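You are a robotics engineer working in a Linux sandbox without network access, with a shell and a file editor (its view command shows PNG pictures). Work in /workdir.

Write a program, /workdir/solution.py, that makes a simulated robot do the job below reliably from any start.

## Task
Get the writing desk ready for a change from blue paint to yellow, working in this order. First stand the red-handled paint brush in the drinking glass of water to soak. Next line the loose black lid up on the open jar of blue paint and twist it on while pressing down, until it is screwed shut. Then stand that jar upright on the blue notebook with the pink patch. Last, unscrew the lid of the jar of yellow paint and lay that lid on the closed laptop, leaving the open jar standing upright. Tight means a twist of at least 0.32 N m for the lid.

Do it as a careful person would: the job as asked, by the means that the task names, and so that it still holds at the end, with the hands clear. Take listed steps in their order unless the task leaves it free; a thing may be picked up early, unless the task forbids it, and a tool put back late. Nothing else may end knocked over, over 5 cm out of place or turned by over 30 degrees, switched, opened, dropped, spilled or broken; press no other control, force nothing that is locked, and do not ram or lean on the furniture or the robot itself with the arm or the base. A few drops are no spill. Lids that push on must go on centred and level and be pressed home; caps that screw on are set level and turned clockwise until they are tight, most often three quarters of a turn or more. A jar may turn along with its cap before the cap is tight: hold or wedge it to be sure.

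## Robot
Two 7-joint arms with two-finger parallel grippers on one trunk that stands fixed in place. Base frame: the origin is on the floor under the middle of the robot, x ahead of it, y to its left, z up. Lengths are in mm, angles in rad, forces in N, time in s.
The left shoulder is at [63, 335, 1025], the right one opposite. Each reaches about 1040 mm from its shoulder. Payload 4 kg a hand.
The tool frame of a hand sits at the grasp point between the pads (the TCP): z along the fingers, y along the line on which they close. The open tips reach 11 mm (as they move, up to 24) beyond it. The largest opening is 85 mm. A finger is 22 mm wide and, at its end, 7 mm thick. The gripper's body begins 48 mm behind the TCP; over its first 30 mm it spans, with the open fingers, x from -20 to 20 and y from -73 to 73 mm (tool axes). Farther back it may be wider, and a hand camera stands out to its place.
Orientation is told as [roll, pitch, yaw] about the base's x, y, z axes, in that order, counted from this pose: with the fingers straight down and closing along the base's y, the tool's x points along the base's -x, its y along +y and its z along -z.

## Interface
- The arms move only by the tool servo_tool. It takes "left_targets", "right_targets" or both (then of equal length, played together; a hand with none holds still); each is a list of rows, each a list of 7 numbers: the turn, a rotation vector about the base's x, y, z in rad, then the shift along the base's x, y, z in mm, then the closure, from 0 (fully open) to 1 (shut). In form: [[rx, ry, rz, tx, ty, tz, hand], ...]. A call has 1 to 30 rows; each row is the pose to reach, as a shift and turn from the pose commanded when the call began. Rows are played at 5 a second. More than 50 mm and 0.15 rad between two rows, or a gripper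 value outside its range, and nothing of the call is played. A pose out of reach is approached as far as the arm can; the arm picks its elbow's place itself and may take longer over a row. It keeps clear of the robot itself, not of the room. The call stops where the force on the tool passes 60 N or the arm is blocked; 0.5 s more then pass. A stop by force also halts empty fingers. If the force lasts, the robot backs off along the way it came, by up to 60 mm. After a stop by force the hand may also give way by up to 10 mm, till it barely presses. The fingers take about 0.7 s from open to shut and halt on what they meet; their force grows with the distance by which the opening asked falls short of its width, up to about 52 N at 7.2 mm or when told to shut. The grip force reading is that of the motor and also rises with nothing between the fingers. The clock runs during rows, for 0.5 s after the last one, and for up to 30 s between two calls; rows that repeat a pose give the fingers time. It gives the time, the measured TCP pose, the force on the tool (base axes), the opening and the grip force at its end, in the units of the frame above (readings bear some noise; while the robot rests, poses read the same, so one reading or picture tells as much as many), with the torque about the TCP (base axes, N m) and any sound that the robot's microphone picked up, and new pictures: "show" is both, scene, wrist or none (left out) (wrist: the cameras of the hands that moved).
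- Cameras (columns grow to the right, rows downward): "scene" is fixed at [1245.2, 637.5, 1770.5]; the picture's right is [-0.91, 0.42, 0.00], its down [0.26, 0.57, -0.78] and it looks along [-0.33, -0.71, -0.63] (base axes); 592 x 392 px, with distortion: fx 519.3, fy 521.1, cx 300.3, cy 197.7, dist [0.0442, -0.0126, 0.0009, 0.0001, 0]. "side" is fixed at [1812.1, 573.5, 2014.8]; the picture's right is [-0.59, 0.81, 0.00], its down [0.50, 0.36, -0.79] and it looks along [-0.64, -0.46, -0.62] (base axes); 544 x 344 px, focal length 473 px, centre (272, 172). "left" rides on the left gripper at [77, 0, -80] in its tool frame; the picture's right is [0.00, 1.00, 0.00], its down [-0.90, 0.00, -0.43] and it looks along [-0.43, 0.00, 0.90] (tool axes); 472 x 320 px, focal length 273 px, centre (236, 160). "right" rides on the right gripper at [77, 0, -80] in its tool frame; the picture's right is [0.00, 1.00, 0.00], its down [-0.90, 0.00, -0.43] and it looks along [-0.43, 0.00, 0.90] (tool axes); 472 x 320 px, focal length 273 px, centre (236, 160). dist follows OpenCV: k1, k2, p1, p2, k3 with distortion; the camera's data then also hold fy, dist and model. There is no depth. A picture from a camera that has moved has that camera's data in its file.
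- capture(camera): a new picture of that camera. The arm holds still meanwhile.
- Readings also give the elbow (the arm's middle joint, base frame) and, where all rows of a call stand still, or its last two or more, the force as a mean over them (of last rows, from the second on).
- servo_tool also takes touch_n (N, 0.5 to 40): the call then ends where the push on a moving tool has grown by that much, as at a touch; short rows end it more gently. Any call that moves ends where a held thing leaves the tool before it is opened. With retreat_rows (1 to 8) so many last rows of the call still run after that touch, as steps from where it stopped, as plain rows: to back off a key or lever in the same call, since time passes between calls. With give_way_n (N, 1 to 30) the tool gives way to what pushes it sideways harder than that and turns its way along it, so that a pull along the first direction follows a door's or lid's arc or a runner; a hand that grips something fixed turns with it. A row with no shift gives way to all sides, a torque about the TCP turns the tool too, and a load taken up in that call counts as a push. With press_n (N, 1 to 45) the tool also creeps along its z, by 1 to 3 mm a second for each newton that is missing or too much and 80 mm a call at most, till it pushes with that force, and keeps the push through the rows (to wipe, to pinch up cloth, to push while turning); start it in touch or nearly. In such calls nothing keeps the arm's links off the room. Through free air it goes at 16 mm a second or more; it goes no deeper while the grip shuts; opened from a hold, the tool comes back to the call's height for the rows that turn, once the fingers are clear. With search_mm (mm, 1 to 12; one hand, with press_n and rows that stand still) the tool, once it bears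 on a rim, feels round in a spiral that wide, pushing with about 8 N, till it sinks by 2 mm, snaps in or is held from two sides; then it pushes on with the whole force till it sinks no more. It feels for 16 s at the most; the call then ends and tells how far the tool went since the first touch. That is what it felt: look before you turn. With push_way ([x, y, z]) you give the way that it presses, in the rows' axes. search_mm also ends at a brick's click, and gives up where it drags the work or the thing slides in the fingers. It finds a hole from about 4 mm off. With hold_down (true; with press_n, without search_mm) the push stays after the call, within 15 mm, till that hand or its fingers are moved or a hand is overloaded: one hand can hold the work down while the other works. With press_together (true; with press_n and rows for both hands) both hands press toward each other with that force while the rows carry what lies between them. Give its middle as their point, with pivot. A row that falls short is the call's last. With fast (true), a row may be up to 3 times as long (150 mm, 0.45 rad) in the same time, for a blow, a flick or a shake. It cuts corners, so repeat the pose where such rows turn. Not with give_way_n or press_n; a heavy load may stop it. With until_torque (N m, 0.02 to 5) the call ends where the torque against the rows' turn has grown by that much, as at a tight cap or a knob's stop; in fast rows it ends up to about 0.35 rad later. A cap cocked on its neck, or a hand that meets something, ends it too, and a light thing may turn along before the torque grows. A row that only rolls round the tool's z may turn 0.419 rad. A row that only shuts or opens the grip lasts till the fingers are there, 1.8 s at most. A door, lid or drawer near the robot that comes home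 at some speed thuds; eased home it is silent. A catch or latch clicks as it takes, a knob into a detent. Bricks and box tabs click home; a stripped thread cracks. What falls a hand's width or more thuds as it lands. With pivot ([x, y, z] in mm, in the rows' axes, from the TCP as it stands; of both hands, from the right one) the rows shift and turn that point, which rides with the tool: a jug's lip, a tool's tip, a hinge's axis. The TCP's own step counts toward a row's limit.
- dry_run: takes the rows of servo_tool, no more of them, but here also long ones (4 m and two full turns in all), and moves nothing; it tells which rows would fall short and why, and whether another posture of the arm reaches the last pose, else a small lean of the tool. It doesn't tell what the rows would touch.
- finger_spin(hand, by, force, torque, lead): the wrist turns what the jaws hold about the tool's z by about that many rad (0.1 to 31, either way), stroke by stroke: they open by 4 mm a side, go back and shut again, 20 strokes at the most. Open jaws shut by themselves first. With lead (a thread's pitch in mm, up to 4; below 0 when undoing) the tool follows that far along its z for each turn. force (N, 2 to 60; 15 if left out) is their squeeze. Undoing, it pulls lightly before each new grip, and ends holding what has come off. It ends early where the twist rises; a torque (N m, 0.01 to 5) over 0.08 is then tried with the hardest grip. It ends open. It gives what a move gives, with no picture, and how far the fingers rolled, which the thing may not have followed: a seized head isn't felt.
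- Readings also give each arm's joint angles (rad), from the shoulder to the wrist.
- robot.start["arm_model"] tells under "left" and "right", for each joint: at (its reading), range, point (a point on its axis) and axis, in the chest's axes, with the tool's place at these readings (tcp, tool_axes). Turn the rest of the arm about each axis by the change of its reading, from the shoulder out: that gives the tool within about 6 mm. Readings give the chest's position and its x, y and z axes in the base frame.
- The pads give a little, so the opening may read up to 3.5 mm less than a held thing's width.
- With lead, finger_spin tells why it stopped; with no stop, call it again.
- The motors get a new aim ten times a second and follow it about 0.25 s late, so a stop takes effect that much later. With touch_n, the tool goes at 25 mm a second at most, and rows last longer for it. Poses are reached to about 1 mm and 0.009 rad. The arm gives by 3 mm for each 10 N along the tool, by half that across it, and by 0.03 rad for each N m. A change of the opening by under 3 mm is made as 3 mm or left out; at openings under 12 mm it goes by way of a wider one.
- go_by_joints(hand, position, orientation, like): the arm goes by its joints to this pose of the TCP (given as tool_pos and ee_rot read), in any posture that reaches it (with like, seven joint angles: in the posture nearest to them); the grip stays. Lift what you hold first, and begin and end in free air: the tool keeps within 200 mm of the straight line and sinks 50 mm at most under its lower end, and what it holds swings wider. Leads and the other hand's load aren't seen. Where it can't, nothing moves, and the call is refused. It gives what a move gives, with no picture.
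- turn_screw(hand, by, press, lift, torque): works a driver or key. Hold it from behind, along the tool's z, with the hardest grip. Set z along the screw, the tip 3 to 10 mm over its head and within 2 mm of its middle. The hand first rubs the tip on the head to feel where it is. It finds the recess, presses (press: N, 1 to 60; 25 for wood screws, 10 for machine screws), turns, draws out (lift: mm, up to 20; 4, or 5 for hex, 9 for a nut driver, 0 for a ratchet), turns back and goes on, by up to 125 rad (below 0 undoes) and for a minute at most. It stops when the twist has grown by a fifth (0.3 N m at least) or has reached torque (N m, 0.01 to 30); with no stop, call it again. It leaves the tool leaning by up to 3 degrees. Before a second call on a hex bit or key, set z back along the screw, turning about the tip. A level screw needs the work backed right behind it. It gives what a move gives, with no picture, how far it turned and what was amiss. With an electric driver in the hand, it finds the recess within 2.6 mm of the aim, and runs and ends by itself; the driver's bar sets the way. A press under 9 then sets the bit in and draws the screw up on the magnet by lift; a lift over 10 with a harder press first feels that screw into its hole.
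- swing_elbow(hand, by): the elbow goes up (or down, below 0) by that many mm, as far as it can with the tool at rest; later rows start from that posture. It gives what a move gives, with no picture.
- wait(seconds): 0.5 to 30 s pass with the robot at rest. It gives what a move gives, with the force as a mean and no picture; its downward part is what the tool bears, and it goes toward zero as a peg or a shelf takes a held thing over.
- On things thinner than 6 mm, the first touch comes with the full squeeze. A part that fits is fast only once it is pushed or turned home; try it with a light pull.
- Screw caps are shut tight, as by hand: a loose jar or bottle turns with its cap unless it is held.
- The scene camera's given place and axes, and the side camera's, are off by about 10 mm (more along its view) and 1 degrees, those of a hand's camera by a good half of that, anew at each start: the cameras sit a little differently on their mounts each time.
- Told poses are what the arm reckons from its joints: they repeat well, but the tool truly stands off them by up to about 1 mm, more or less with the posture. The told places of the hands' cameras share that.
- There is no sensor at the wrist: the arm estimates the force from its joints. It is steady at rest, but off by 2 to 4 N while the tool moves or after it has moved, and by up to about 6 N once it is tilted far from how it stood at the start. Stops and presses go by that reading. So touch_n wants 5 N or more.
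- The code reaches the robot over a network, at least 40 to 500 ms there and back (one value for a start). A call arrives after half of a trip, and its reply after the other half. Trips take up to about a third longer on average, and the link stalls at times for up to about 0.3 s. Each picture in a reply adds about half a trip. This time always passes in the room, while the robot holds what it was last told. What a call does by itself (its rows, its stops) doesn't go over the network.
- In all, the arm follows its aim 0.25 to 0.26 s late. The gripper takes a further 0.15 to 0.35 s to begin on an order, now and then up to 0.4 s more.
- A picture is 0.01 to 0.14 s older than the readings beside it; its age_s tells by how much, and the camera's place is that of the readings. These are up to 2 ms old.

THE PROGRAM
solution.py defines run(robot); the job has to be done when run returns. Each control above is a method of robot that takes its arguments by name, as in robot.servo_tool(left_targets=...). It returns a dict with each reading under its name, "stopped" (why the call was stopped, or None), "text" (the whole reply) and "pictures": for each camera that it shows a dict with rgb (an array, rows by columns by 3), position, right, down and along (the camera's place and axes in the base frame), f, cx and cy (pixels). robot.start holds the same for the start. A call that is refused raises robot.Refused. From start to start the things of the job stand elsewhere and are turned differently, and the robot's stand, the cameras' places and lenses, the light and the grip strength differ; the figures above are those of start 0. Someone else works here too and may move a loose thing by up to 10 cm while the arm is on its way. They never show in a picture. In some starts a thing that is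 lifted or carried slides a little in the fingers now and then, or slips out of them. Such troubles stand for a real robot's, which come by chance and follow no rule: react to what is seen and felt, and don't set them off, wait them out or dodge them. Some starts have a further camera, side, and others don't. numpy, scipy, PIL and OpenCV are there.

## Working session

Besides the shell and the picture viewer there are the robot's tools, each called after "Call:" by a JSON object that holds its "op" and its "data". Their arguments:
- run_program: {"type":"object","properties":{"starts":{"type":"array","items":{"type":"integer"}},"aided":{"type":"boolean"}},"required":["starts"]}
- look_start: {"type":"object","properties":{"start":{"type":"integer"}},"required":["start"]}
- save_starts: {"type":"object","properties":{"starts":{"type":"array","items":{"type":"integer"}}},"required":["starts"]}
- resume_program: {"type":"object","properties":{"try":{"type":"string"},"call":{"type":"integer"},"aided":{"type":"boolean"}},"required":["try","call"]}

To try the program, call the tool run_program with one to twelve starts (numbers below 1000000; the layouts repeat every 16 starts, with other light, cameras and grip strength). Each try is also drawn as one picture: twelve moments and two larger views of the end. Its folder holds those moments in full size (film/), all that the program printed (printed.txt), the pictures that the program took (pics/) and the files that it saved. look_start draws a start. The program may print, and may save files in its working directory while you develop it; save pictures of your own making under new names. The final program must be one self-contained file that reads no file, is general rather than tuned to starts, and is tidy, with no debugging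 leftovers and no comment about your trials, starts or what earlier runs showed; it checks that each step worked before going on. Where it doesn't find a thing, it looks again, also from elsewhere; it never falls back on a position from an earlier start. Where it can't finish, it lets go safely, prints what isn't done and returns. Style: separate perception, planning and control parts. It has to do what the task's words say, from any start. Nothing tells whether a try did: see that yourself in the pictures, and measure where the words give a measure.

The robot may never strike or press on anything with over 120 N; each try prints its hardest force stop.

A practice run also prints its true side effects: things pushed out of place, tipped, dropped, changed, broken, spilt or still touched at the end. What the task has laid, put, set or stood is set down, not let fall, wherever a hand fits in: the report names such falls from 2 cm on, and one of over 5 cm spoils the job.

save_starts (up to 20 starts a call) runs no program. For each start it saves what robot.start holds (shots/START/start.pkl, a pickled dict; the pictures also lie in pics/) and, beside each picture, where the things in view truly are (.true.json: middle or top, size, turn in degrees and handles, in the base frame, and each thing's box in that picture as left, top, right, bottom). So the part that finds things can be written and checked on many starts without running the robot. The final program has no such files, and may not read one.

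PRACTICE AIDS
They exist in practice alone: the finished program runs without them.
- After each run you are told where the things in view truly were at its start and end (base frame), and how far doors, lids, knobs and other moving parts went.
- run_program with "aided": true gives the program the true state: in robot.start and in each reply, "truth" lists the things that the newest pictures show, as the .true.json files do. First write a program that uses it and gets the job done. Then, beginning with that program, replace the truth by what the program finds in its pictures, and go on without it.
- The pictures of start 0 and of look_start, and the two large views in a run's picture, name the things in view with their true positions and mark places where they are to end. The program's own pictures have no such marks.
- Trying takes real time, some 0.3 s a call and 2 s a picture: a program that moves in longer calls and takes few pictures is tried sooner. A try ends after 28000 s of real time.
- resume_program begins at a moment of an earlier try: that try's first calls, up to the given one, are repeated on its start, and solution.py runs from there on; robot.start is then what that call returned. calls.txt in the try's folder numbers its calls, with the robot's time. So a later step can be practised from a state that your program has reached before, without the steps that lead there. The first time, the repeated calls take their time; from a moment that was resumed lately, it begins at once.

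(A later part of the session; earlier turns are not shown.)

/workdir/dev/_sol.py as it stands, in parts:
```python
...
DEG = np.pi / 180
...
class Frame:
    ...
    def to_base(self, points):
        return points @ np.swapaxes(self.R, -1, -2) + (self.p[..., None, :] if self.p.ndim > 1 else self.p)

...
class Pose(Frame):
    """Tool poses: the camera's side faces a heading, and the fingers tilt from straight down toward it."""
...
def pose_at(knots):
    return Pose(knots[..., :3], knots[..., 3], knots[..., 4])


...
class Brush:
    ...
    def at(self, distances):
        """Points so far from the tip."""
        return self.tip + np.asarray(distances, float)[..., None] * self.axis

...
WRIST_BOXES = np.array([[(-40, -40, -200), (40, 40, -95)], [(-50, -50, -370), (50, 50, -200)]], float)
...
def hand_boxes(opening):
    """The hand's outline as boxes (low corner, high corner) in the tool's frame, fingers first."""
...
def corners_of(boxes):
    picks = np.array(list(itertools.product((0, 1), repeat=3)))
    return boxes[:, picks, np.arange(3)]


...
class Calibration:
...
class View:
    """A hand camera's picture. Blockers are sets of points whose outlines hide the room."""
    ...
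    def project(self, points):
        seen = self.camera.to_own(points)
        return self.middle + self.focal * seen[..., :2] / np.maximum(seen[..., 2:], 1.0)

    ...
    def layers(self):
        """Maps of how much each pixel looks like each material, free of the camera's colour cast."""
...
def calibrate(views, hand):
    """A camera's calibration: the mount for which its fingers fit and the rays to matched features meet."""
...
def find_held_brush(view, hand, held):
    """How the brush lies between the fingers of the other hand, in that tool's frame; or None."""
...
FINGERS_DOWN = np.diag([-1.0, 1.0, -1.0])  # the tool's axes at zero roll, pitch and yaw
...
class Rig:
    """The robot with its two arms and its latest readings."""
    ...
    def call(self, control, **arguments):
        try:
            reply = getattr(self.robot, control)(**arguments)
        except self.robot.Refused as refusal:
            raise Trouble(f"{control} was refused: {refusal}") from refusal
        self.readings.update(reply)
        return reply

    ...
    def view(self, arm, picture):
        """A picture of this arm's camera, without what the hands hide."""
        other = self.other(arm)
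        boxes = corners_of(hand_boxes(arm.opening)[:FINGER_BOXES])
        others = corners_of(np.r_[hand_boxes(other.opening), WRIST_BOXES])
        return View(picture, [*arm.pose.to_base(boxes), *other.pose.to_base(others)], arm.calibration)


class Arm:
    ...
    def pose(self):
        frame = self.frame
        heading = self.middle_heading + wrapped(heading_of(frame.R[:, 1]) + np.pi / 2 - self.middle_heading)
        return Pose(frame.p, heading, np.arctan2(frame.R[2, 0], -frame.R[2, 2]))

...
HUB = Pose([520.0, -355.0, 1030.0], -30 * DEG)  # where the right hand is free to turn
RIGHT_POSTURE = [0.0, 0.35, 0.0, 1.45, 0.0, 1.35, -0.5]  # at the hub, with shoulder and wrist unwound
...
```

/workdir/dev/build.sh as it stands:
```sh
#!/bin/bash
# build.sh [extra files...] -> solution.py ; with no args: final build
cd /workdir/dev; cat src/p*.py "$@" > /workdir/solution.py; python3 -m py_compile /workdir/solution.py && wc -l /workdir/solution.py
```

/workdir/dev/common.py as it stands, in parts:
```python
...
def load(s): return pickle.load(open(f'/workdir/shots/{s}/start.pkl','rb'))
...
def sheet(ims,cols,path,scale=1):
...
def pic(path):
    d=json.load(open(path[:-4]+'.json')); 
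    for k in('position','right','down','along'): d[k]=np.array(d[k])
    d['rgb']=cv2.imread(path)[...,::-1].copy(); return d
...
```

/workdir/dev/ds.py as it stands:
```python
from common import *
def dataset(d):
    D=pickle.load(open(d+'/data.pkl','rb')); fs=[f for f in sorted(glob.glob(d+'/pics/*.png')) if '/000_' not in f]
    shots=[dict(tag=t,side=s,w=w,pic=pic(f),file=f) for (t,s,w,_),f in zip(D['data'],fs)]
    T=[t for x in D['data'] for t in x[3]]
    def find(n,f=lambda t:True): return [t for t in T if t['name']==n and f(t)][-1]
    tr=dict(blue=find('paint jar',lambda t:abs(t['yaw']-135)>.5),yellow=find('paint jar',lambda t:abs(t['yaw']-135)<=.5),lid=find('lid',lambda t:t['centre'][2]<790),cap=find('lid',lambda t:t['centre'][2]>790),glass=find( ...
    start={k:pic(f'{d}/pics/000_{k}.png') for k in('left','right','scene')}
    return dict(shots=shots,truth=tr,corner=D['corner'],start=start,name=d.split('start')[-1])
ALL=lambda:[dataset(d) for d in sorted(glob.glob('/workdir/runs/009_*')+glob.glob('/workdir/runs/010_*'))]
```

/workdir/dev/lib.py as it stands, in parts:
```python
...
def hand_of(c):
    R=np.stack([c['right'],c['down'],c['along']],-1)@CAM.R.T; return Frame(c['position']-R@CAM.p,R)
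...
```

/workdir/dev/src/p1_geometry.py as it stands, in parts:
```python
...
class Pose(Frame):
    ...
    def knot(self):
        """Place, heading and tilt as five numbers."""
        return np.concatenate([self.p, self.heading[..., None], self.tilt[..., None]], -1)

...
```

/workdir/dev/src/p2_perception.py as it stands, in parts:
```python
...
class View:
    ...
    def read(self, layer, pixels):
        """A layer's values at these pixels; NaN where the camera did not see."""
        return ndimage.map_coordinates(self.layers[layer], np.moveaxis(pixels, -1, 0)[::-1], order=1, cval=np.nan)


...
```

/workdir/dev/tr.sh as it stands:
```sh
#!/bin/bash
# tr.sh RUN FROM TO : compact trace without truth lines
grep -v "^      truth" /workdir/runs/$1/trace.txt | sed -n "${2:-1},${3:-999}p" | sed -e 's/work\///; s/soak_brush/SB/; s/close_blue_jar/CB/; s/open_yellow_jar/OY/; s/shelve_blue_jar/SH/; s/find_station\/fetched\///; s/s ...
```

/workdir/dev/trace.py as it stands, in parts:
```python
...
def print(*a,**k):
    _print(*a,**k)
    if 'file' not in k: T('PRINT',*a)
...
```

View /workdir/runs/041_start4036/film.png

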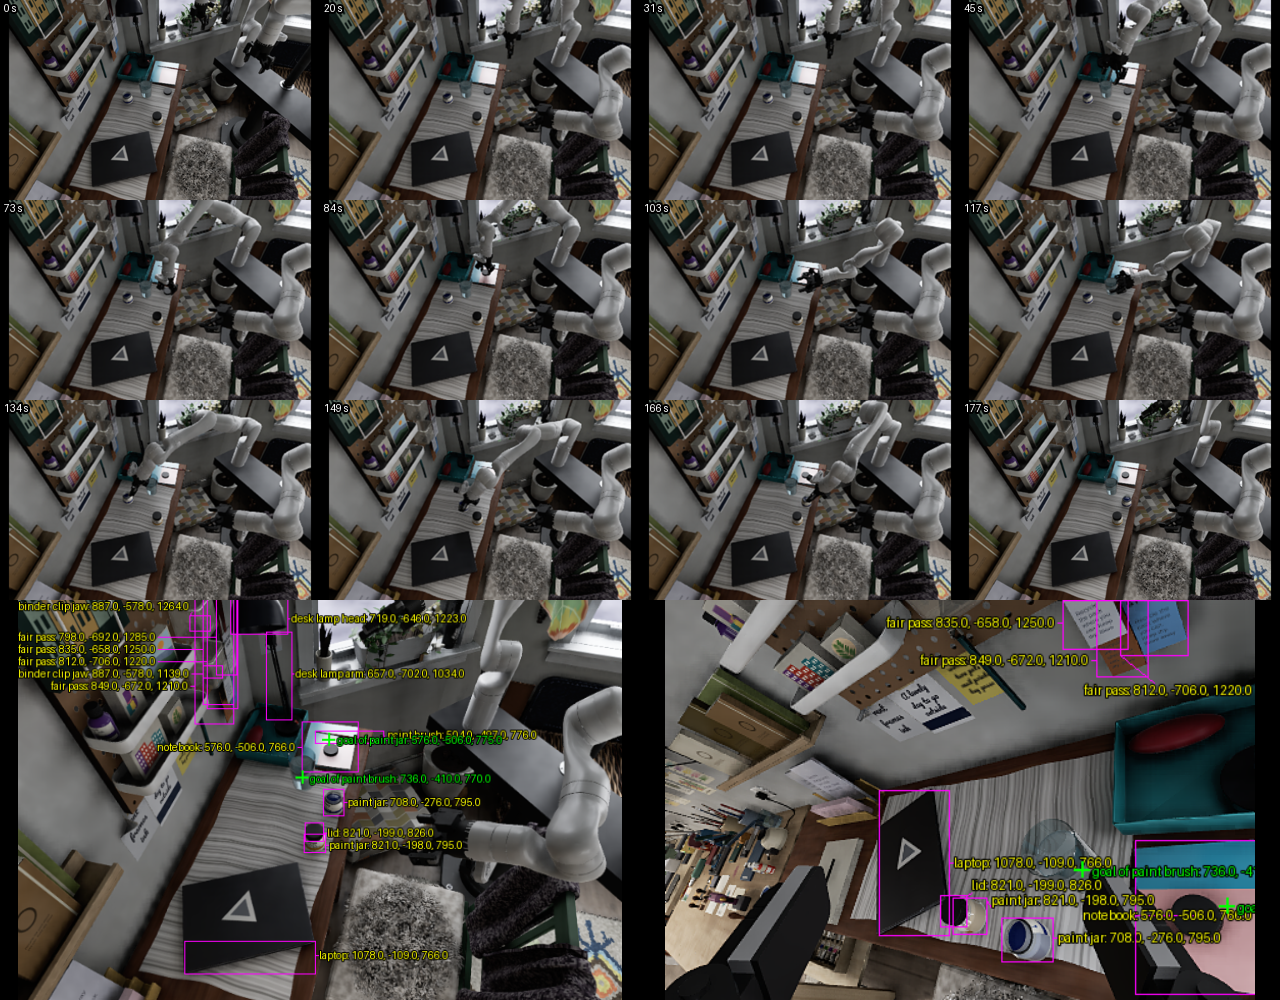

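```bash
cd /workdir; tail -22 runs/041_start4036/calls.txt; ls runs/041_start4036 runs/041_start4036/pics | tr '\n' ' '; echo; ls runs/041_start4071/pics | head -40 | tr '\n' ' '
```

```text
72 141.9 s servo_tool
73 143.3 s servo_tool
74 144.8 s servo_tool
75 146.2 s servo_tool
76 147.6 s servo_tool
77 149.3 s servo_tool
78 150.9 s servo_tool
79 152.4 s servo_tool
80 153.8 s servo_tool
81 155.2 s servo_tool
82 156.6 s servo_tool
83 157.7 s servo_tool
84 159.9 s servo_tool
85 160.7 s servo_tool
86 161.5 s servo_tool
87 162.5 s servo_tool
88 164.0 s servo_tool
89 166.3 s servo_tool
90 167.8 s servo_tool
91 170.2 s servo_tool
92 176.1 s go_by_joints
93 177.2 s servo_tool
runs/041_start4036: calls.txt film film.png pics printed.txt solution.py  runs/041_start4036/pics: 000_left.json 000_left.png 000_right.json 000_right.png 000_scene.json 000_scene.png 000_side.json 000_side.png 002_right.json 002_right.png 010_left.json 010_left.png 012_left.json 012_left.png 015_left.json 015_left.png 017_left.json 017_left.png 021_left.json 021_left.png 023_right.json 023_right.png 026_right.json 026_right.png 028_right.json 028_right.png 030_right.json 030_right.png 033_right.json 033_right.png 035_right.json 035_right.png 039_right.json 039_right.png 066_right.json 066_right.png 086_right.json 086_right.png 
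000_left.json 000_left.png 000_right.json 000_right.png 000_scene.json 000_scene.png 000_side.json 000_side.png 002_right.json 002_right.png 010_left.json 010_left.png 012_left.json 012_left.png 015_left.json 015_left.png 017_left.json 017_left.png 021_left.json 021_left.png 023_right.json 023_right.png 026_right.json 026_right.png 028_right.json 028_right.png 031_right.json 031_right.png 033_right.json 033_right.png 035_right.json 035_right.png 039_right.json 039_right.png 048_left.json 048_left.png 067_left.json 067_left.png 070_right.json 070_right.png 
```

```bash
cd /workdir; for r in runs/03[123]_start*; do grep -B1 -H "stand_back/jump R" $r/trace.txt | sed -e 's/runs\///; s/\/trace.txt//; s/work\/look_round\/survey\///; s/ F \[.*\] q/ q/' | cut -c1-170; done; cd dev; Q=1 ./tr.sh 031_start3044 40 125 | grep -v "look " | sed -e 's/ F \[.*\] q/ q/' | cut -c1-150 | awk 'NR%3==0'
```

```text
031_start3044-93 162.6 stand_back/travel/move R 8  [519.9 -354.7 1030.1] h-29.7 t0.2 w85.3 q [-0.5 0.5 -0.7 1.4 -2.8 -1.4 2.4] 
031_start3044:94 173.1 stand_back/jump R 0  [519.8 -354.9 1029.8] h-29.8 t0.1 w85.3 q [-0.1 0.4 -0.0 1.4 0.0 1.3 -0.5] 
032_start3073-109 214.7 stand_back/travel/move R 11  [520.3 -354.8 1030.9] h-29.9 t0.2 w85.2 q [-0.7 0.6 -1.2 1.4 -2.6 -1.5 2.2] 
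032_start3073:110 228.2 stand_back/jump R 0  [520.2 -354.9 1030.3] h-29.9 t0.2 w85.2 q [-0.1 0.4 0.0 1.4 -0.0 1.3 -0.5] 
033_start3127-45 99.1 stand_back/travel/move R 12  [520.0 -354.8 1030.4] h-30.0 t0.2 w84.8 q [-0.6 0.5 -0.8 1.4 -2.8 -1.4 2.4] 
033_start3127:46 109.2 stand_back/jump R 0  [520.0 -354.5 1030.1] h-29.7 t0.0 w84.8 q [-0.1 0.4 0.0 1.4 -0.0 1.3 -0.5] 
36 73.0 SB/find_station/carry/bring R 4  [646.3 -358.9 819.5] h20.0 t-0.3 w50.7 q [-0.3 0.9 -0.5 1.2 0.5 1.1 0.1] 
39 77.2 SB/find_station/carry/bring R 4  [591.3 -422.7 818.9] h19.9 t0.1 w50.7 q [-0.4 0.8 -0.5 1.5 0.5 0.9 0.2] 
42 82.9 SB/find_station/carry/touch_down/creep R 15 {'touch_n': 6} [590.9 -473.2 798.1] h20.0 t0.0 w50.7 q [-0.5 0.9 -0.5 1.4 0.5 0.9 0.3] 
45 85.3 SB/find_station/carry/touch_down/creep R 1  [590.9 -473.1 794.8] h20.0 t0.0 w50.7 q [-0.5 0.9 -0.5 1.4 0.5 0.9 0.3] 
48 87.8 SB/find_station/carry/touch_down/creep R 2  [590.8 -473.1 794.1] h19.9 t0.0 w50.7 q [-0.5 0.9 -0.5 1.4 0.5 0.9 0.3] 
   > plan_carry None 2.2s
52 98.7 SB/find_station/carry/take/travel/move R 13  [695.9 -371.1 841.3] h-25.0 t72.1 w85.3 q [0.5 1.0 0.3 2.1 -0.6 -1.0 -0.2] 
55 105.4 SB/find_station/carry/take/grasp/open_to R 2  [775.4 -408.6 813.1] h-24.9 t72.1 w73.1 g56 q [0.4 1.1 0.4 1.8 -0.6 -0.9 -0.2] 
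58 108.5 SB/find_station/carry/bring R 2  [734.1 -408.0 824.7] h-24.8 t72.0 w73.1 q [0.4 1.1 0.4 2.0 -0.6 -1.0 -0.2] 
61 111.9 SB/find_station/carry/touch_down/creep R 1  [734.3 -408.0 814.7] h-24.9 t72.1 w73.1 q [0.4 1.1 0.4 1.9 -0.6 -1.0 -0.2] 
64 114.4 SB/find_station/carry/touch_down/creep R 2  [734.0 -408.3 813.2] h-24.9 t72.0 w73.1 q [0.4 1.1 0.4 1.9 -0.6 -1.0 -0.2] 
   > plan_carry blue_jar jar_grip h-40 t28 lift12 to [707.5 -276.2 810.0] 2.8s
   > find_again blue_jar [896.0 -425.1 761.0] 0.0s
72 134.3 SB/carry/take/move R 1  [895.9 -424.6 809.1] h-39.7 t27.9 w58.5 q [-0.1 1.4 -0.4 0.3 -2.4 -1.1 2.3] 
75 138.6 SB/carry/bring R 4  [876.3 -344.4 809.7] h-39.6 t28.2 w58.5 q [0.0 1.3 -0.4 0.5 -2.3 -1.1 2.1] 
78 142.9 SB/carry/bring R 4  [826.5 -305.6 809.8] h-55.0 t28.1 w58.5 q [0.1 1.2 -0.3 0.6 -2.4 -1.2 1.7] 
81 147.1 SB/carry/bring R 4  [737.0 -305.6 809.5] h-69.8 t28.1 w58.5 q [0.2 1.1 -0.2 1.0 -2.4 -1.2 1.3] 
84 151.1 SB/carry/touch_down/creep R 5 {'touch_n': 6} [707.5 -276.8 802.5] h-70.4 t28.0 w58.5 q [0.2 1.0 -0.2 1.1 -2.4 -1.1 1.2] 
87 153.4 SB/carry/touch_down/creep R 1  [708.2 -276.0 800.0] h-70.4 t28.0 w58.5 q [0.2 1.1 -0.2 1.1 -2.4 -1.1 1.2] 
90 156.6 SB/carry/release/open_to R 2  [707.8 -275.9 800.1] h-70.3 t28.0 w78.5 q [0.2 1.1 -0.2 1.1 -2.4 -1.1 1.2] 
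93 162.6 look_round/survey/stand_back/travel/move R 8  [519.9 -354.7 1030.1] h-29.7 t0.2 w85.3 q [-0.5 0.5 -0.7 1.4 -2.8 -1.4 2.4] 
97 176.5 look_round/survey/travel/move R 9  [618.5 -427.2 1041.6] h30.0 t-0.2 w85.3 q [-0.3 0.7 -0.2 0.9 0.1 1.5 0.6] 
103 185.5 look_round/survey/travel/move R 11  [788.1 -353.4 1056.6] h25.6 t21.9 w85.3 q [-0.3 0.9 -0.6 0.6 0.3 1.4 0.4] 
   > find_things {'yellow_jar'} glass [733.4 -408.7 761.0] blue_jar [707.9 -276.7 761.0] yellow_jar [821.4 -199.9 761.0] lid [592.3 -471.9 772.0] brus
   > find_brush_again [502.0 -497.1 776.2][0.71 -0.71 0.00] 0.2s
```

```bash
cd /workdir; python3 - <<'E'
from PIL import Image
a=[Image.open(f'runs/041_start4071/pics/{n}.png').convert('RGB') for n in ('021_left','048_left')]
W=Image.new('RGB',(944*2,640))
for i,x in enumerate(a): W.paste(x.resize((944,640),Image.LANCZOS),(944*i,0))
W.save('view/b4071.png')
E
```

```text
(no output)
```

View /workdir/view/b4071.png

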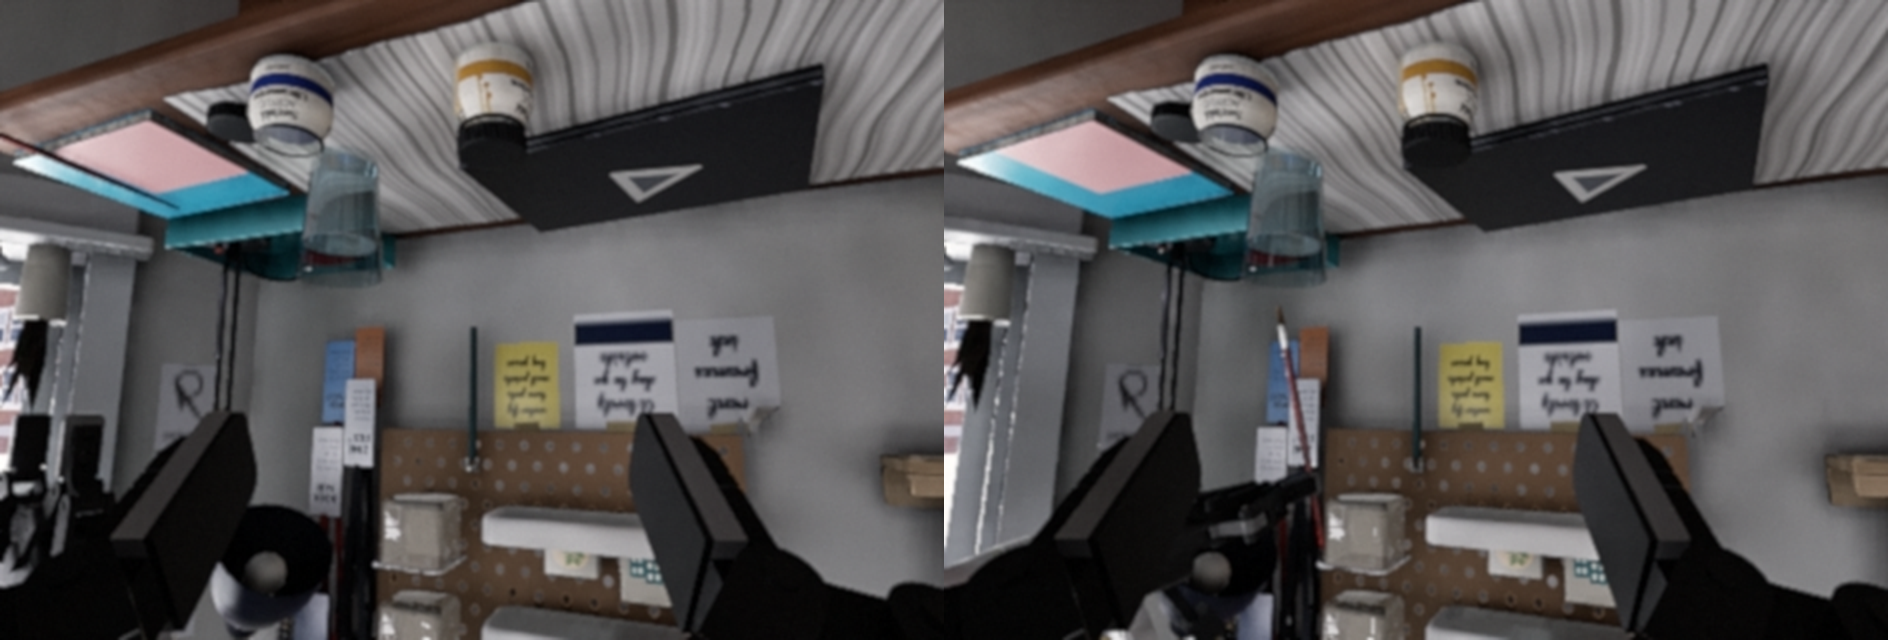

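```bash
cd /workdir/dev; cat > x5.py <<'E'


def run(robot):
    rig = Rig(robot)
    R = rig.right
    print(R.read("joint angles").round(2), R.read("elbow"))
    angles = Rotation.from_matrix(HUB.R @ FINGERS_DOWN).as_euler("xyz")
    r = rig.call("go_by_joints", hand="right", position=HUB.p.tolist(), orientation=angles.tolist(), like=RIGHT_POSTURE)
    print(r["text"][:1200])
E
./build.sh x5.py; python3 - <<'E'
import pickle,glob,numpy as np
s=pickle.load(open(sorted(glob.glob('/workdir/shots/*/start.pkl'))[0],'rb'))
m=s['arm_model']['right']
print(m.keys() if isinstance(m,dict) else type(m))
for k,v in m.items(): print(k,v)
E
```

```text
1807 /workdir/solution.py
dict_keys(['at', 'range', 'point', 'axis', 'slides', 'tcp', 'tool_axes'])
at [0.29618, 0.20316, 0.8683, 1.52664, -0.15533, 1.48405, -2.56598]
range [[-3.05433, 3.05433], [-2.19911, 2.19911], [-3.05433, 3.05433], [0.03491, 2.53073], [-3.05433, 3.05433], [-2.04204, 2.04204], [-3.05433, 3.05433]]
point [[60.0, -330.0, -128.4], [61.6, -335.1, 0.0], [104.0, -328.9, 206.1], [148.0, -311.1, 411.1], [325.5, -418.8, 392.0], [414.2, -476.1, 382.8], [414.2, -475.9, 215.4]]
axis [[0.0, 0.0, 1.0], [-0.2918, 0.9565, 0.0], [-0.193, -0.0589, -0.9794], [0.5264, 0.8362, -0.154], [-0.8358, 0.5422, 0.087], [0.5442, 0.8389, 0.0001], [0.0002, -0.0002, 1.0]]
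slides [False, False, False, False, False, False, False]
tcp [414.2, -475.9, 73.3]
tool_axes [[-1.0, -0.0001, 0.0002], [-0.0001, 1.0, 0.0002], [-0.0002, 0.0002, -1.0]]
```

Call:
{"op": "resume_program", "data": {"try": "041_start4036", "call": 91, "aided": true}}

```text
start 4036: the program ran to its end; ended at 176 s after 1 calls; force stops 0; side effects: fig is still touched; picture: runs/042_start4036/film.png
truly, at the start (base frame, mm): paint brush middle [504.0, -497.0, 776.0], turned -135.0 degrees; water glass top [776.0, -408.0, 770.0], turned -126.0 degrees; paint jar middle [897.0, -424.0, 795.0], turned 128.0 degrees; notebook middle [576.0, -506.0, 766.0], turned 138.0 degrees; paint jar middle [821.0, -198.0, 795.0], turned 135.0 degrees; laptop middle [1078.0, -109.0, 766.0], turned -19.0 degrees; potted snake plant middle [410.0, -812.0, 895.0], turned 135.0 degrees; window planter middle [141.0, -726.0, 915.0], turned 171.0 degrees; desk lamp arm middle [657.0, -702.0, 1034.0], turned to -0.3 degrees (shut -10.0, open 80.0); stone middle [340.0, -778.0, 807.0], turned 171.0 degrees; desk lamp switch middle [633.0, -634.0, 795.0], turned to -0.0 degrees (shut 0.0, open 50.0); charm drawing middle [603.0, -843.0, 1009.0], turned 171.0 degrees; desk lamp head middle [719.0, -646.0, 1223.0], turned to 0.0 degrees (shut -50.0, open 10.0); charm drawing middle [602.0, -843.0, 1145.0], turned 171.0 degrees; lid middle [651.0, -354.0, 769.0], turned 135.0 degrees; desk lamp middle [653.0, -660.0, 789.0], turned 135.0 degrees
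truly, at the end (base frame, mm): paint brush middle [504.0, -497.0, 776.0], turned -135.0 degrees; water glass top [736.0, -410.0, 770.0], turned -127.0 degrees; plant table middle [3685.0, 3473.0, 400.0], turned -45.0 degrees; paint jar middle [708.0, -276.0, 795.0], turned 96.0 degrees; notebook middle [576.0, -506.0, 766.0], turned 138.0 degrees; paint jar middle [821.0, -198.0, 795.0], turned 135.0 degrees; laptop middle [1078.0, -109.0, 766.0], turned -19.0 degrees; desk lamp head middle [719.0, -646.0, 1223.0], turned to 0.0 degrees (shut -50.0, open 10.0); lid middle [821.0, -199.0, 826.0], turned 135.0 degrees; desk lamp arm middle [657.0, -702.0, 1034.0], turned to -0.3 degrees (shut -10.0, open 80.0); fair pass middle [798.0, -692.0, 1285.0], turned -135.0 degrees; fair pass middle [835.0, -658.0, 1250.0], turned -135.0 degrees; binder clip jaw middle [887.0, -578.0, 1264.0], turned to -0.0 degrees (shut 0.0, open 30.0); binder clip jaw middle [887.0, -578.0, 1139.0], turned to -0.0 degrees (shut 0.0, open 30.0); fair pass middle [786.0, -680.0, 1395.0], turned -135.0 degrees; fair pass middle [812.0, -706.0, 1220.0], turned -135.0 degrees
truly, parts that move: desk lamp arm turns from -10 (shut) to 80 (open) degrees: -0.3 at the start, -0.3 to -0.3 on the way, -0.3 at the end; desk lamp switch turns from 0 (shut) to 50 (open) degrees: -0 at the start, -0 to -0 on the way, -0 at the end; desk lamp head turns from -50 (shut) to 10 (open) degrees: 0 at the start, 0 to 0 on the way, 0 at the end; binder clip jaw turns from 0 (shut) to 30 (open) degrees: -0 at the start, -0 to -0 on the way, -0 at the end; binder clip jaw turns from 0 (shut) to 30 (open) degrees: -0 at the start, -0 to -0 on the way, -0 at the end; binder clip jaw turns from 0 (shut) to 30 (open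) degrees: -0 at the start, -0 to -0 on the way, -0 at the end; binder clip jaw turns from 0 (shut) to 30 (open) degrees: -0 at the start, -0 to -0 on the way, -0 at the end; binder clip jaw turns from 0 (shut) to 30 (open) degrees: -0 at the start, -0 to -0 on the way, -0 at the end
[-0.48  0.46 -0.66  1.42 -2.86 -1.35  2.43] [ 218.1 -420.  1403.9]
clock: 176.1
left_tool_pos: [706.7, 32.3, 1029.3]
left_ee_rot: [-0.005, -0.962, -1.162]
left_ft_force: [2.7, -1.1, -0.5]
left_ft_torque: [0.09, 0.43, -0.39]
left_grip_width: 85.1
left_gripper_force: 0.0
left_joint angles: [0.716, 1.037, 1.365, 1.367, 1.19, -1.672, 1.723]
left_elbow: [343.1, 98.1, 1234.1]
right_tool_pos: [526.2, -424.0, 1208.6]
right_ee_rot: [-1.021, 0.698, 1.794]
right_ft_force: [-2.4, 0.1, -2.8]
right_ft_torque: [-0.4, -0.63, -0.08]
right_grip_width: 85.1
right_gripper_force: 0.1
right_joint angles: [0.922, -0.457, 0.744, 2.166, -1.709, -0.469, 1.079]
right_elbow: [-44.0, -479.0, 1404.2]
the right upper arm leant on something, up to 23 N
chest position: [0.1, 0.1, 1024.7]
chest axes: [[1.0, 0.0, -0.0001], [0.0, 1.0, -0.0001], [0.0001, 0.0001, 1.0]]
stops so far: 1
stopped (right hand): the arm was blocked (upper arm on something outside); the commanded pose is now the measured one
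```

```bash
cd /workdir/dev; sed -n '44,50p' ../runs/041_start4071/calls.txt; cat > x5.py <<'E'


def run(robot):
    rig = Rig(robot)
    for arm in (rig.left, rig.right):
        print(arm.pose.knot.tolist(), arm.opening)
E
./build.sh x5.py; grep -h -B3 "find_held_brush" ../runs/031_start3026/trace.txt | cut -c1-200; ls ../runs/031_start3026/pics | grep left.png | tr '\n' ' '; cat ../runs/041_start4071/pics/048_left.json; cat common.py lib.py | head -70
```

```text
44 105.3 s servo_tool
45 107.0 s servo_tool
46 108.0 s servo_tool
47 108.9 s servo_tool
48 110.2 s servo_tool
49 111.7 s servo_tool
50 114.0 s servo_tool
1804 /workdir/solution.py
68 131.7 work/soak_brush/stand_brush/travel/move R 14  [787.2 -490.3 1087.3] h-15.0 t74.9 w8.7 F [0 3 -2] Tz [-0.62] oTz [0.04] q [0.6 0.9 1.3 1.8 0.6 -0.7 -1.3] 
69 work/soak_brush/stand_brush/watch_glass/look left
   > glass_change 0.000 0.1s
   > find_held_brush [-174.6 0.0 23.8][1.00 0.00 -0.02] expected [-175.0 -0.0 21.5] 0.8s
000_left.png 010_left.png 012_left.png 015_left.png 017_left.png 021_left.png 059_left.png 085_left.png 089_left.png 096_left.png 163_left.png 209_left.png 288_left.png {"position": [619.8, 88.3, 1012.0], "right": [0.9124, 0.4093, -0.0038], "down": [0.071, -0.1491, 0.9863], "along": [0.4031, -0.9002, -0.1651], "f": 273.0, "cx": 236.0, "cy": 160.0, "age_s": 0.128}import pickle, json, glob, os, numpy as np, cv2
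def load(s): return pickle.load(open(f'/workdir/shots/{s}/start.pkl','rb'))
def truth(s):
    out=[]
    for f in sorted(glob.glob(f'/workdir/shots/{s}/pics/*.true.json')):
        for t in json.load(open(f))['things']:
            k=(t['name'],tuple(t.get('centre',t.get('top'))))
            if k not in [o[0] for o in out]: out.append((k,t))
    return [o[1] for o in out]
def sheet(ims,cols,path,scale=1):
    h=max(i.shape[0] for i in ims); w=max(i.shape[1] for i in ims)
    rows=(len(ims)+cols-1)//cols
    S=np.zeros((rows*h,cols*w,3),np.uint8)
    for k,i in enumerate(ims):
        if i.ndim==2: i=np.dstack([i]*3)
        S[k//cols*h:k//cols*h+i.shape[0],k%cols*w:k%cols*w+i.shape[1]]=i
    if scale!=1: S=cv2.resize(S,None,fx=scale,fy=scale,interpolation=cv2.INTER_CUBIC)
    cv2.imwrite(path,S[...,::-1])
def pic(path):
    d=json.load(open(path[:-4]+'.json')); 
    for k in('position','right','down','along'): d[k]=np.array(d[k])
    d['rgb']=cv2.imread(path)[...,::-1].copy(); return d
def proj(c,P):
    P=np.asarray(P,float)-c['position']; z=P@c['along']
    x,y=P@c['right']/z,P@c['down']/z
    if 'dist' in c:
        k1,k2,p1,p2,_=c['dist']; r=x*x+y*y; g=1+k1*r+k2*r*r
        x,y=x*g+2*p1*x*y+p2*(r+2*x*x), y*g+p1*(r+2*y*y)+2*p2*x*y
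    return np.stack([c['cx']+c['f']*x,c['cy']+c.get('fy',c['f'])*y],-1)
def ortho(c,o,a,b,ar,br,res=1.0,grid=None,gamma=1):
    A,Bb=np.meshgrid(np.arange(ar[0],ar[1],res),np.arange(br[0],br[1],res))
    P=np.array(o)+A[...,None]*np.array(a)+Bb[...,None]*np.array(b)
    uv=proj(c,P).astype(np.float32)-0.5
    im=cv2.remap(c['rgb'],uv[...,0],uv[...,1],cv2.INTER_CUBIC)
    if gamma!=1: im=(255*(im/255.)**gamma).astype(np.uint8)
    if grid:
        for x in range(int(np.ceil(ar[0]/grid))*grid,int(ar[1]),grid):
            i=int((x-ar[0])/res); im[:,i]=im[:,i]*0.6+np.array([0,100,0]); cv2.putText(im,str(x),(i+1,10),0,0.33,(255,255,0),1)
        for y in range(int(np.ceil(br[0]/grid))*grid,int(br[1]),grid):
            i=int((y-br[0])/res); im[i]=im[i]*0.6+np.array([0,100,0]); cv2.putText(im,str(y),(1,i-1),0,0.33,(255,255,0),1)
    return im
import glob,sys,types
src=''.join(open(f).read() for f in sorted(glob.glob('/workdir/dev/src/p*.py')))
open('/workdir/dev/_sol.py','w').write(src)
from _sol import *
from ds import *
np.set_printoptions(precision=1,suppress=True,linewidth=170)
CAM=Frame([76.9,0,-78.9],np.array([[0,1,0],[-0.9026,0,-0.4305],[-0.4305,0,0.9026]]).T)
def hand_of(c):
    R=np.stack([c['right'],c['down'],c['along']],-1)@CAM.R.T; return Frame(c['position']-R@CAM.p,R)
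def view(c,w=85,mount=None):
    return View(c,list(hand_of(c).to_base(corners_of(hand_boxes(w)[:7]))),mount)
```

Call:
{"op": "resume_program", "data": {"try": "041_start4071", "call": 47, "aided": true}}

```text
start 4071: the program ran to its end; ended at 109 s after 0 calls; force stops 0; side effects: brush is still touched; picture: runs/043_start4071/film.png
truly, at the start (base frame, mm): paint brush middle [469.0, -532.0, 776.0], turned -135.0 degrees; water glass top [717.0, -436.0, 770.0], turned -21.0 degrees; paint jar middle [653.0, -311.0, 795.0], turned -152.0 degrees; notebook middle [541.0, -541.0, 766.0], turned 138.0 degrees; paint jar middle [785.0, -234.0, 795.0], turned 135.0 degrees; laptop middle [996.0, -317.0, 766.0], turned 53.0 degrees; desk lamp arm middle [621.0, -737.0, 1034.0], turned to -0.3 degrees (shut -10.0, open 80.0); desk lamp head middle [683.0, -682.0, 1223.0], turned to 0.0 degrees (shut -50.0, open 10.0); lid middle [615.0, -389.0, 769.0], turned 135.0 degrees; knitted scarf middle [349.0, 177.0, 699.0], its own corners [[333.0, 95.0, 504.0], [515.0, 234.0, 557.0], [347.0, 238.0, 382.0], [291.0, 152.0, 388.0]], 12% lying open; desk lamp switch middle [598.0, -670.0, 795.0], turned to -0.0 degrees (shut 0.0, open 50.0); drinking glass middle [717.0, -435.0, 823.0], turned -21.0 degrees; desk lamp middle [617.0, -695.0, 789.0], turned 135.0 degrees; potted snake plant middle [375.0, -847.0, 895.0], turned 135.0 degrees; charm drawing middle [567.0, -878.0, 1145.0], turned 171.0 degrees; charm drawing middle [568.0, -878.0, 1009.0], turned 171.0 degrees
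truly, at the end (base frame, mm): paint brush middle [469.0, -533.0, 776.0], turned -136.0 degrees; water glass top [717.0, -436.0, 770.0], turned -21.0 degrees; paint jar middle [653.0, -311.0, 795.0], turned -152.0 degrees; notebook middle [541.0, -541.0, 766.0], turned 138.0 degrees; paint jar middle [785.0, -234.0, 795.0], turned 135.0 degrees; laptop middle [996.0, -317.0, 766.0], turned 53.0 degrees; desk lamp switch middle [598.0, -670.0, 795.0], turned to -0.0 degrees (shut 0.0, open 50.0); desk lamp middle [617.0, -695.0, 789.0], turned 135.0 degrees; desk tray middle [686.0, -679.0, 783.0], turned 135.0 degrees; lid middle [615.0, -389.0, 769.0], turned 135.0 degrees; drinking glass middle [717.0, -435.0, 823.0], turned -21.0 degrees; glasses case middle [755.0, -691.0, 784.0], turned 139.0 degrees; desk lamp arm middle [621.0, -737.0, 1034.0], turned to -0.3 degrees (shut -10.0, open 80.0); stone middle [305.0, -813.0, 807.0], turned 171.0 degrees; potted snake plant middle [375.0, -847.0, 895.0], turned 135.0 degrees; lid middle [786.0, -234.0, 826.0], turned 135.0 degrees
truly, parts that move: desk lamp arm turns from -10 (shut) to 80 (open) degrees: -0.3 at the start, -0.3 to -0.3 on the way, -0.3 at the end; desk lamp head turns from -50 (shut) to 10 (open) degrees: 0 at the start, 0 to 0 on the way, 0 at the end; desk lamp switch turns from 0 (shut) to 50 (open) degrees: -0 at the start, -0 to -0 on the way, -0 at the end; binder clip jaw turns from 0 (shut) to 30 (open) degrees: -0 at the start, -0 to -0 on the way, -0 at the end; binder clip jaw turns from 0 (shut) to 30 (open) degrees: -0 at the start, -0 to -0 on the way, -0 at the end; binder clip jaw turns from 0 (shut) to 30 (open) degrees: -0 at the start, -0 to -0 on the way, -0 at the end; binder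 clip jaw turns from 0 (shut) to 30 (open) degrees: -0 at the start, -0 to -0 on the way, -0 at the end; laptop lid turns from 0 (shut) to 105 (open) degrees: -0 at the start, -0 to -0 on the way, -0 at the end
[664.5, -11.5, 1030.0, 1.9908582818042615, -0.9600115107028109] 85.2
[505.7, -571.0, 796.7, -0.7955886535691264, -0.001000008000048] 8.8
```

```bash
cd /workdir; grep capture runs/041_start4071/calls.txt | head -20 | tr '\n' ';'; sed -n '34,44p' runs/041_start4071/calls.txt
```

```text
2 2.7 s capture;8 23.0 s capture;10 24.9 s capture;12 26.9 s capture;14 28.6 s capture;17 32.7 s capture;19 35.7 s capture;21 40.6 s capture;23 42.7 s capture;25 46.1 s capture;27 48.2 s capture;29 50.0 s capture;32 66.3 s capture;38 86.7 s capture;53 119.7 s capture;55 123.4 s capture;57 128.5 s capture;59 130.7 s capture;61 134.1 s capture;63 136.6 s capture;34 72.9 s servo_tool
35 74.2 s servo_tool
36 81.1 s servo_tool
37 86.4 s servo_tool
38 86.7 s capture
39 94.9 s servo_tool
40 98.2 s servo_tool
41 102.5 s servo_tool
42 103.5 s servo_tool
43 104.4 s servo_tool
44 105.3 s servo_tool
```

Call:
{"op": "resume_program", "data": {"try": "041_start4071", "call": 37, "aided": true}}

```text
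start 4071: the program ran to its end; ended at 87 s after 0 calls; force stops 0; side effects: brush is still touched; picture: runs/044_start4071/film.png
truly, at the start (base frame, mm): paint brush middle [469.0, -532.0, 776.0], turned -135.0 degrees; water glass top [717.0, -436.0, 770.0], turned -21.0 degrees; paint jar middle [653.0, -311.0, 795.0], turned -152.0 degrees; notebook middle [541.0, -541.0, 766.0], turned 138.0 degrees; paint jar middle [785.0, -234.0, 795.0], turned 135.0 degrees; laptop middle [996.0, -317.0, 766.0], turned 53.0 degrees; desk lamp arm middle [621.0, -737.0, 1034.0], turned to -0.3 degrees (shut -10.0, open 80.0); desk lamp head middle [683.0, -682.0, 1223.0], turned to 0.0 degrees (shut -50.0, open 10.0); lid middle [615.0, -389.0, 769.0], turned 135.0 degrees; knitted scarf middle [349.0, 177.0, 699.0], its own corners [[333.0, 95.0, 504.0], [515.0, 234.0, 557.0], [347.0, 238.0, 382.0], [291.0, 152.0, 388.0]], 12% lying open; desk lamp switch middle [598.0, -670.0, 795.0], turned to -0.0 degrees (shut 0.0, open 50.0); drinking glass middle [717.0, -435.0, 823.0], turned -21.0 degrees; desk lamp middle [617.0, -695.0, 789.0], turned 135.0 degrees; potted snake plant middle [375.0, -847.0, 895.0], turned 135.0 degrees; charm drawing middle [567.0, -878.0, 1145.0], turned 171.0 degrees; charm drawing middle [568.0, -878.0, 1009.0], turned 171.0 degrees
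truly, at the end (base frame, mm): paint brush middle [742.0, -442.0, 1031.0], turned -105.0 degrees; water glass top [717.0, -436.0, 770.0], turned -21.0 degrees; paint jar middle [653.0, -311.0, 795.0], turned -152.0 degrees; notebook middle [541.0, -541.0, 766.0], turned 138.0 degrees; paint jar middle [785.0, -234.0, 795.0], turned 135.0 degrees; laptop middle [996.0, -317.0, 766.0], turned 53.0 degrees; binder clip middle [878.0, -593.0, 1135.0], turned 135.0 degrees; binder clip jaw middle [875.0, -590.0, 1139.0], turned to -0.0 degrees (shut 0.0, open 30.0); binder clip middle [855.0, -616.0, 1135.0], turned 135.0 degrees; binder clip jaw middle [852.0, -613.0, 1139.0], turned to -0.0 degrees (shut 0.0, open 30.0); brush pen middle [926.0, -578.0, 995.0], turned -135.0 degrees; binder clip middle [855.0, -616.0, 1260.0], turned 135.0 degrees; binder clip jaw middle [875.0, -590.0, 1264.0], turned to -0.0 degrees (shut 0.0, open 30.0); binder clip jaw middle [852.0, -613.0, 1264.0], turned to -0.0 degrees (shut 0.0, open 30.0); drinking glass middle [717.0, -435.0, 823.0], turned -21.0 degrees; desk lamp head middle [683.0, -682.0, 1223.0], turned to 0.0 degrees (shut -50.0, open 10.0)
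truly, parts that move: desk lamp arm turns from -10 (shut) to 80 (open) degrees: -0.3 at the start, -0.3 to -0.3 on the way, -0.3 at the end; desk lamp head turns from -50 (shut) to 10 (open) degrees: 0 at the start, 0 to 0 on the way, 0 at the end; desk lamp switch turns from 0 (shut) to 50 (open) degrees: -0 at the start, -0 to -0 on the way, -0 at the end; binder clip jaw turns from 0 (shut) to 30 (open) degrees: -0 at the start, -0 to -0 on the way, -0 at the end; binder clip jaw turns from 0 (shut) to 30 (open) degrees: -0 at the start, -0 to -0 on the way, -0 at the end; binder clip jaw turns from 0 (shut) to 30 (open) degrees: -0 at the start, -0 to -0 on the way, -0 at the end; binder clip jaw turns from 0 (shut) to 30 (open) degrees: -0 at the start, -0 to -0 on the way, -0 at the end; laptop lid turns from 0 (shut) to 105 (open) degrees: -0 at the start, -0 to -0 on the way, -0 at the end
[664.6, -11.7, 1029.9, 1.9908582818042615, -0.9600115107028109] 85.2
[735.0, -440.5, 1088.0, -0.2587553404136337, 1.3150030597873665] 8.8
```

```bash
cd /workdir/dev; cat > t26.py <<'E'
from lib import *
import _sol as S, re, os, pickle
from common import pic, sheet
def dataset():
    out=[]
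    runs=sorted(glob.glob('/workdir/runs/0[23]?_start*'))+['/workdir/runs/041_start4071']+sorted(glob.glob('/workdir/runs/0[5-9]?_start*'))
    for r in runs:
        L=sorted(f for f in glob.glob(r+'/pics/*_left.png') if '000_' not in f)
        if len(L)<6: continue
        if r.endswith('041_start4071'): items=[(5,pose_at(np.array([735.0,-440.5,1088.0,-0.2587553,1.315003])))]
        elif os.path.exists(r+'/trace.txt'):
            k=-1; items=[]; P=None
            for l in open(r+'/trace.txt'):
                m=re.search(r' R \d+ .*?\[([-\d. ]+)\] h([-\d.]+) t([-\d.]+) w',l)
                if m: P=Pose(np.array(m[1].split(),float),float(m[2])*DEG,float(m[3])*DEG)
                if l.rstrip().endswith('look left'): k+=1
                if '> find_held_brush' in l: items.append((k,P))
        else: continue
        if not items: continue
        vs=[view(pic(f)) for f in L[:4]]; cal=calibrate(vs,hand_of(vs[-1].picture))
        for k,P in items[:2]: out.append((r.split('/')[-1],pic(L[k]),P.knot,cal.mount,cal.white))
    return out
if not os.path.exists('held.pkl') or '-n' in sys.argv: pickle.dump(dataset(),open('held.pkl','wb'))
DS=pickle.load(open('held.pkl','rb'))
HELD=Brush(np.array([-175.,0,21.5]),np.array([65.,0,21.5]))
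def mk(c,knot,mount,white):
    P=pose_at(knot)
    return P,View(c,[*hand_of(c).to_base(corners_of(hand_boxes(85)[:7])),*P.to_base(corners_of(np.r_[hand_boxes(8.8),WRIST_BOXES]))],Calibration(mount,white))
if __name__=='__main__':
    PS=S.pattern_scores; ims=[]
    def ps(*a):
        s=PS(*a); sc.append(s.max()); return s
    S.pattern_scores=ps
    for name,c,knot,mount,white in DS:
        P,v=mk(c,knot,mount,white); sc=[]
        b=find_held_brush(v,P,HELD)
        print(name,'h%.0f'%(P.heading/DEG),'%.2f'%sc[0],b and b.tip,'white',white)
        u=v.project(P.to_base(HELD.at(120))).astype(int); x0,y0=max(u[0]-35,0),max(u[1]-75,0)
        lay=np.nan_to_num(v.layers['red'],nan=.3); 
        ims.append(np.hstack([c['rgb'][y0:y0+150,x0:x0+70],np.uint8(np.dstack([lay]*3)*255)[y0:y0+150,x0:x0+70]]))
    sheet(ims[-18:],6,'/workdir/view/held.png',2)
E
export OMP_NUM_THREADS=1; python3 t26.py -n
```

```text
021_start1064 h-15 0.40 [-175.3    0.    18.8] white [104.  104.4 106.4]
030_start2002 h-15 0.40 [-175.1    0.    20.5] white [101.3 103.1 108. ]
030_start2021 h-15 0.38 [-175.     0.    23.6] white [95.2 98.4 99.1]
030_start2036 h-15 0.27 [-175.5    0.    19.2] white [128.3 127.9 124. ]
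030_start2057 h-15 0.48 [-175.4    0.    19.7] white [120.5 117.  118.1]
030_start2065 h-15 0.66 [-174.4    0.    24.8] white [112.2 110.3 109.9]
030_start2092 h-15 0.55 [-174.4    0.    23.5] white [117.  121.4 126.6]
030_start2110 h-15 0.30 [-175.    0.   23.] white [115.9 116.6 116. ]
030_start2127 h-15 0.22 [-175.6    0.    19. ] white [101.5 105.5 104.2]
031_start3008 h-15 0.35 [-175.1    0.    22. ] white [113.2 110.9 110.5]
031_start3026 h-15 0.31 [-174.7    0.    23.3] white [122.  124.1 125.8]
031_start3044 h-15 0.44 [-170.7    0.    39.3] white [105.9 111.6 115.7]
031_start3061 h-15 0.25 [-175.1    0.    20.4] white [126.8 124.2 125. ]
032_start3073 h-15 0.41 [-174.4    0.    21.4] white [116.5 117.2 122.5]
032_start3110 h-15 0.29 [-174.5    0.    22.6] white [128.7 130.9 138. ]
032_start3161 h-15 0.40 [-175.5    0.    18.9] white [133.1 127.6 123.1]
032_start3178 h-5 0.37 [-174.6    0.    24.3] white [103.1 104.  106.3]
032_start3195 h-15 0.45 [-174.8    0.    19.8] white [ 99.3 100.7 101. ]
032_start3229 h-15 0.38 [-174.9    0.    22.8] white [122.3 124.2 125.7]
033_start3091 h-10 0.31 [-174.4    0.    23.5] white [107.7 113.4 116.2]
033_start3127 h-15 0.36 [-174.8    0.    15.7] white [111.5 111.8 112.6]
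033_start3144 h-15 0.40 [-175.4    0.    19.6] white [150.2 150.7 153. ]
033_start3212 h-15 0.28 [-171.2    0.    43.6] white [ 99.3 100.3 101.9]
033_start3246 h-15 0.39 [-174.2    0.    25.5] white [114.7 113.4 114. ]
033_start3263 h-15 0.34 [-175.1    0.    21.8] white [116.2 116.8 116.8]
041_start4071 h-15 0.18 None white [130.1 128.8 130.6]
```

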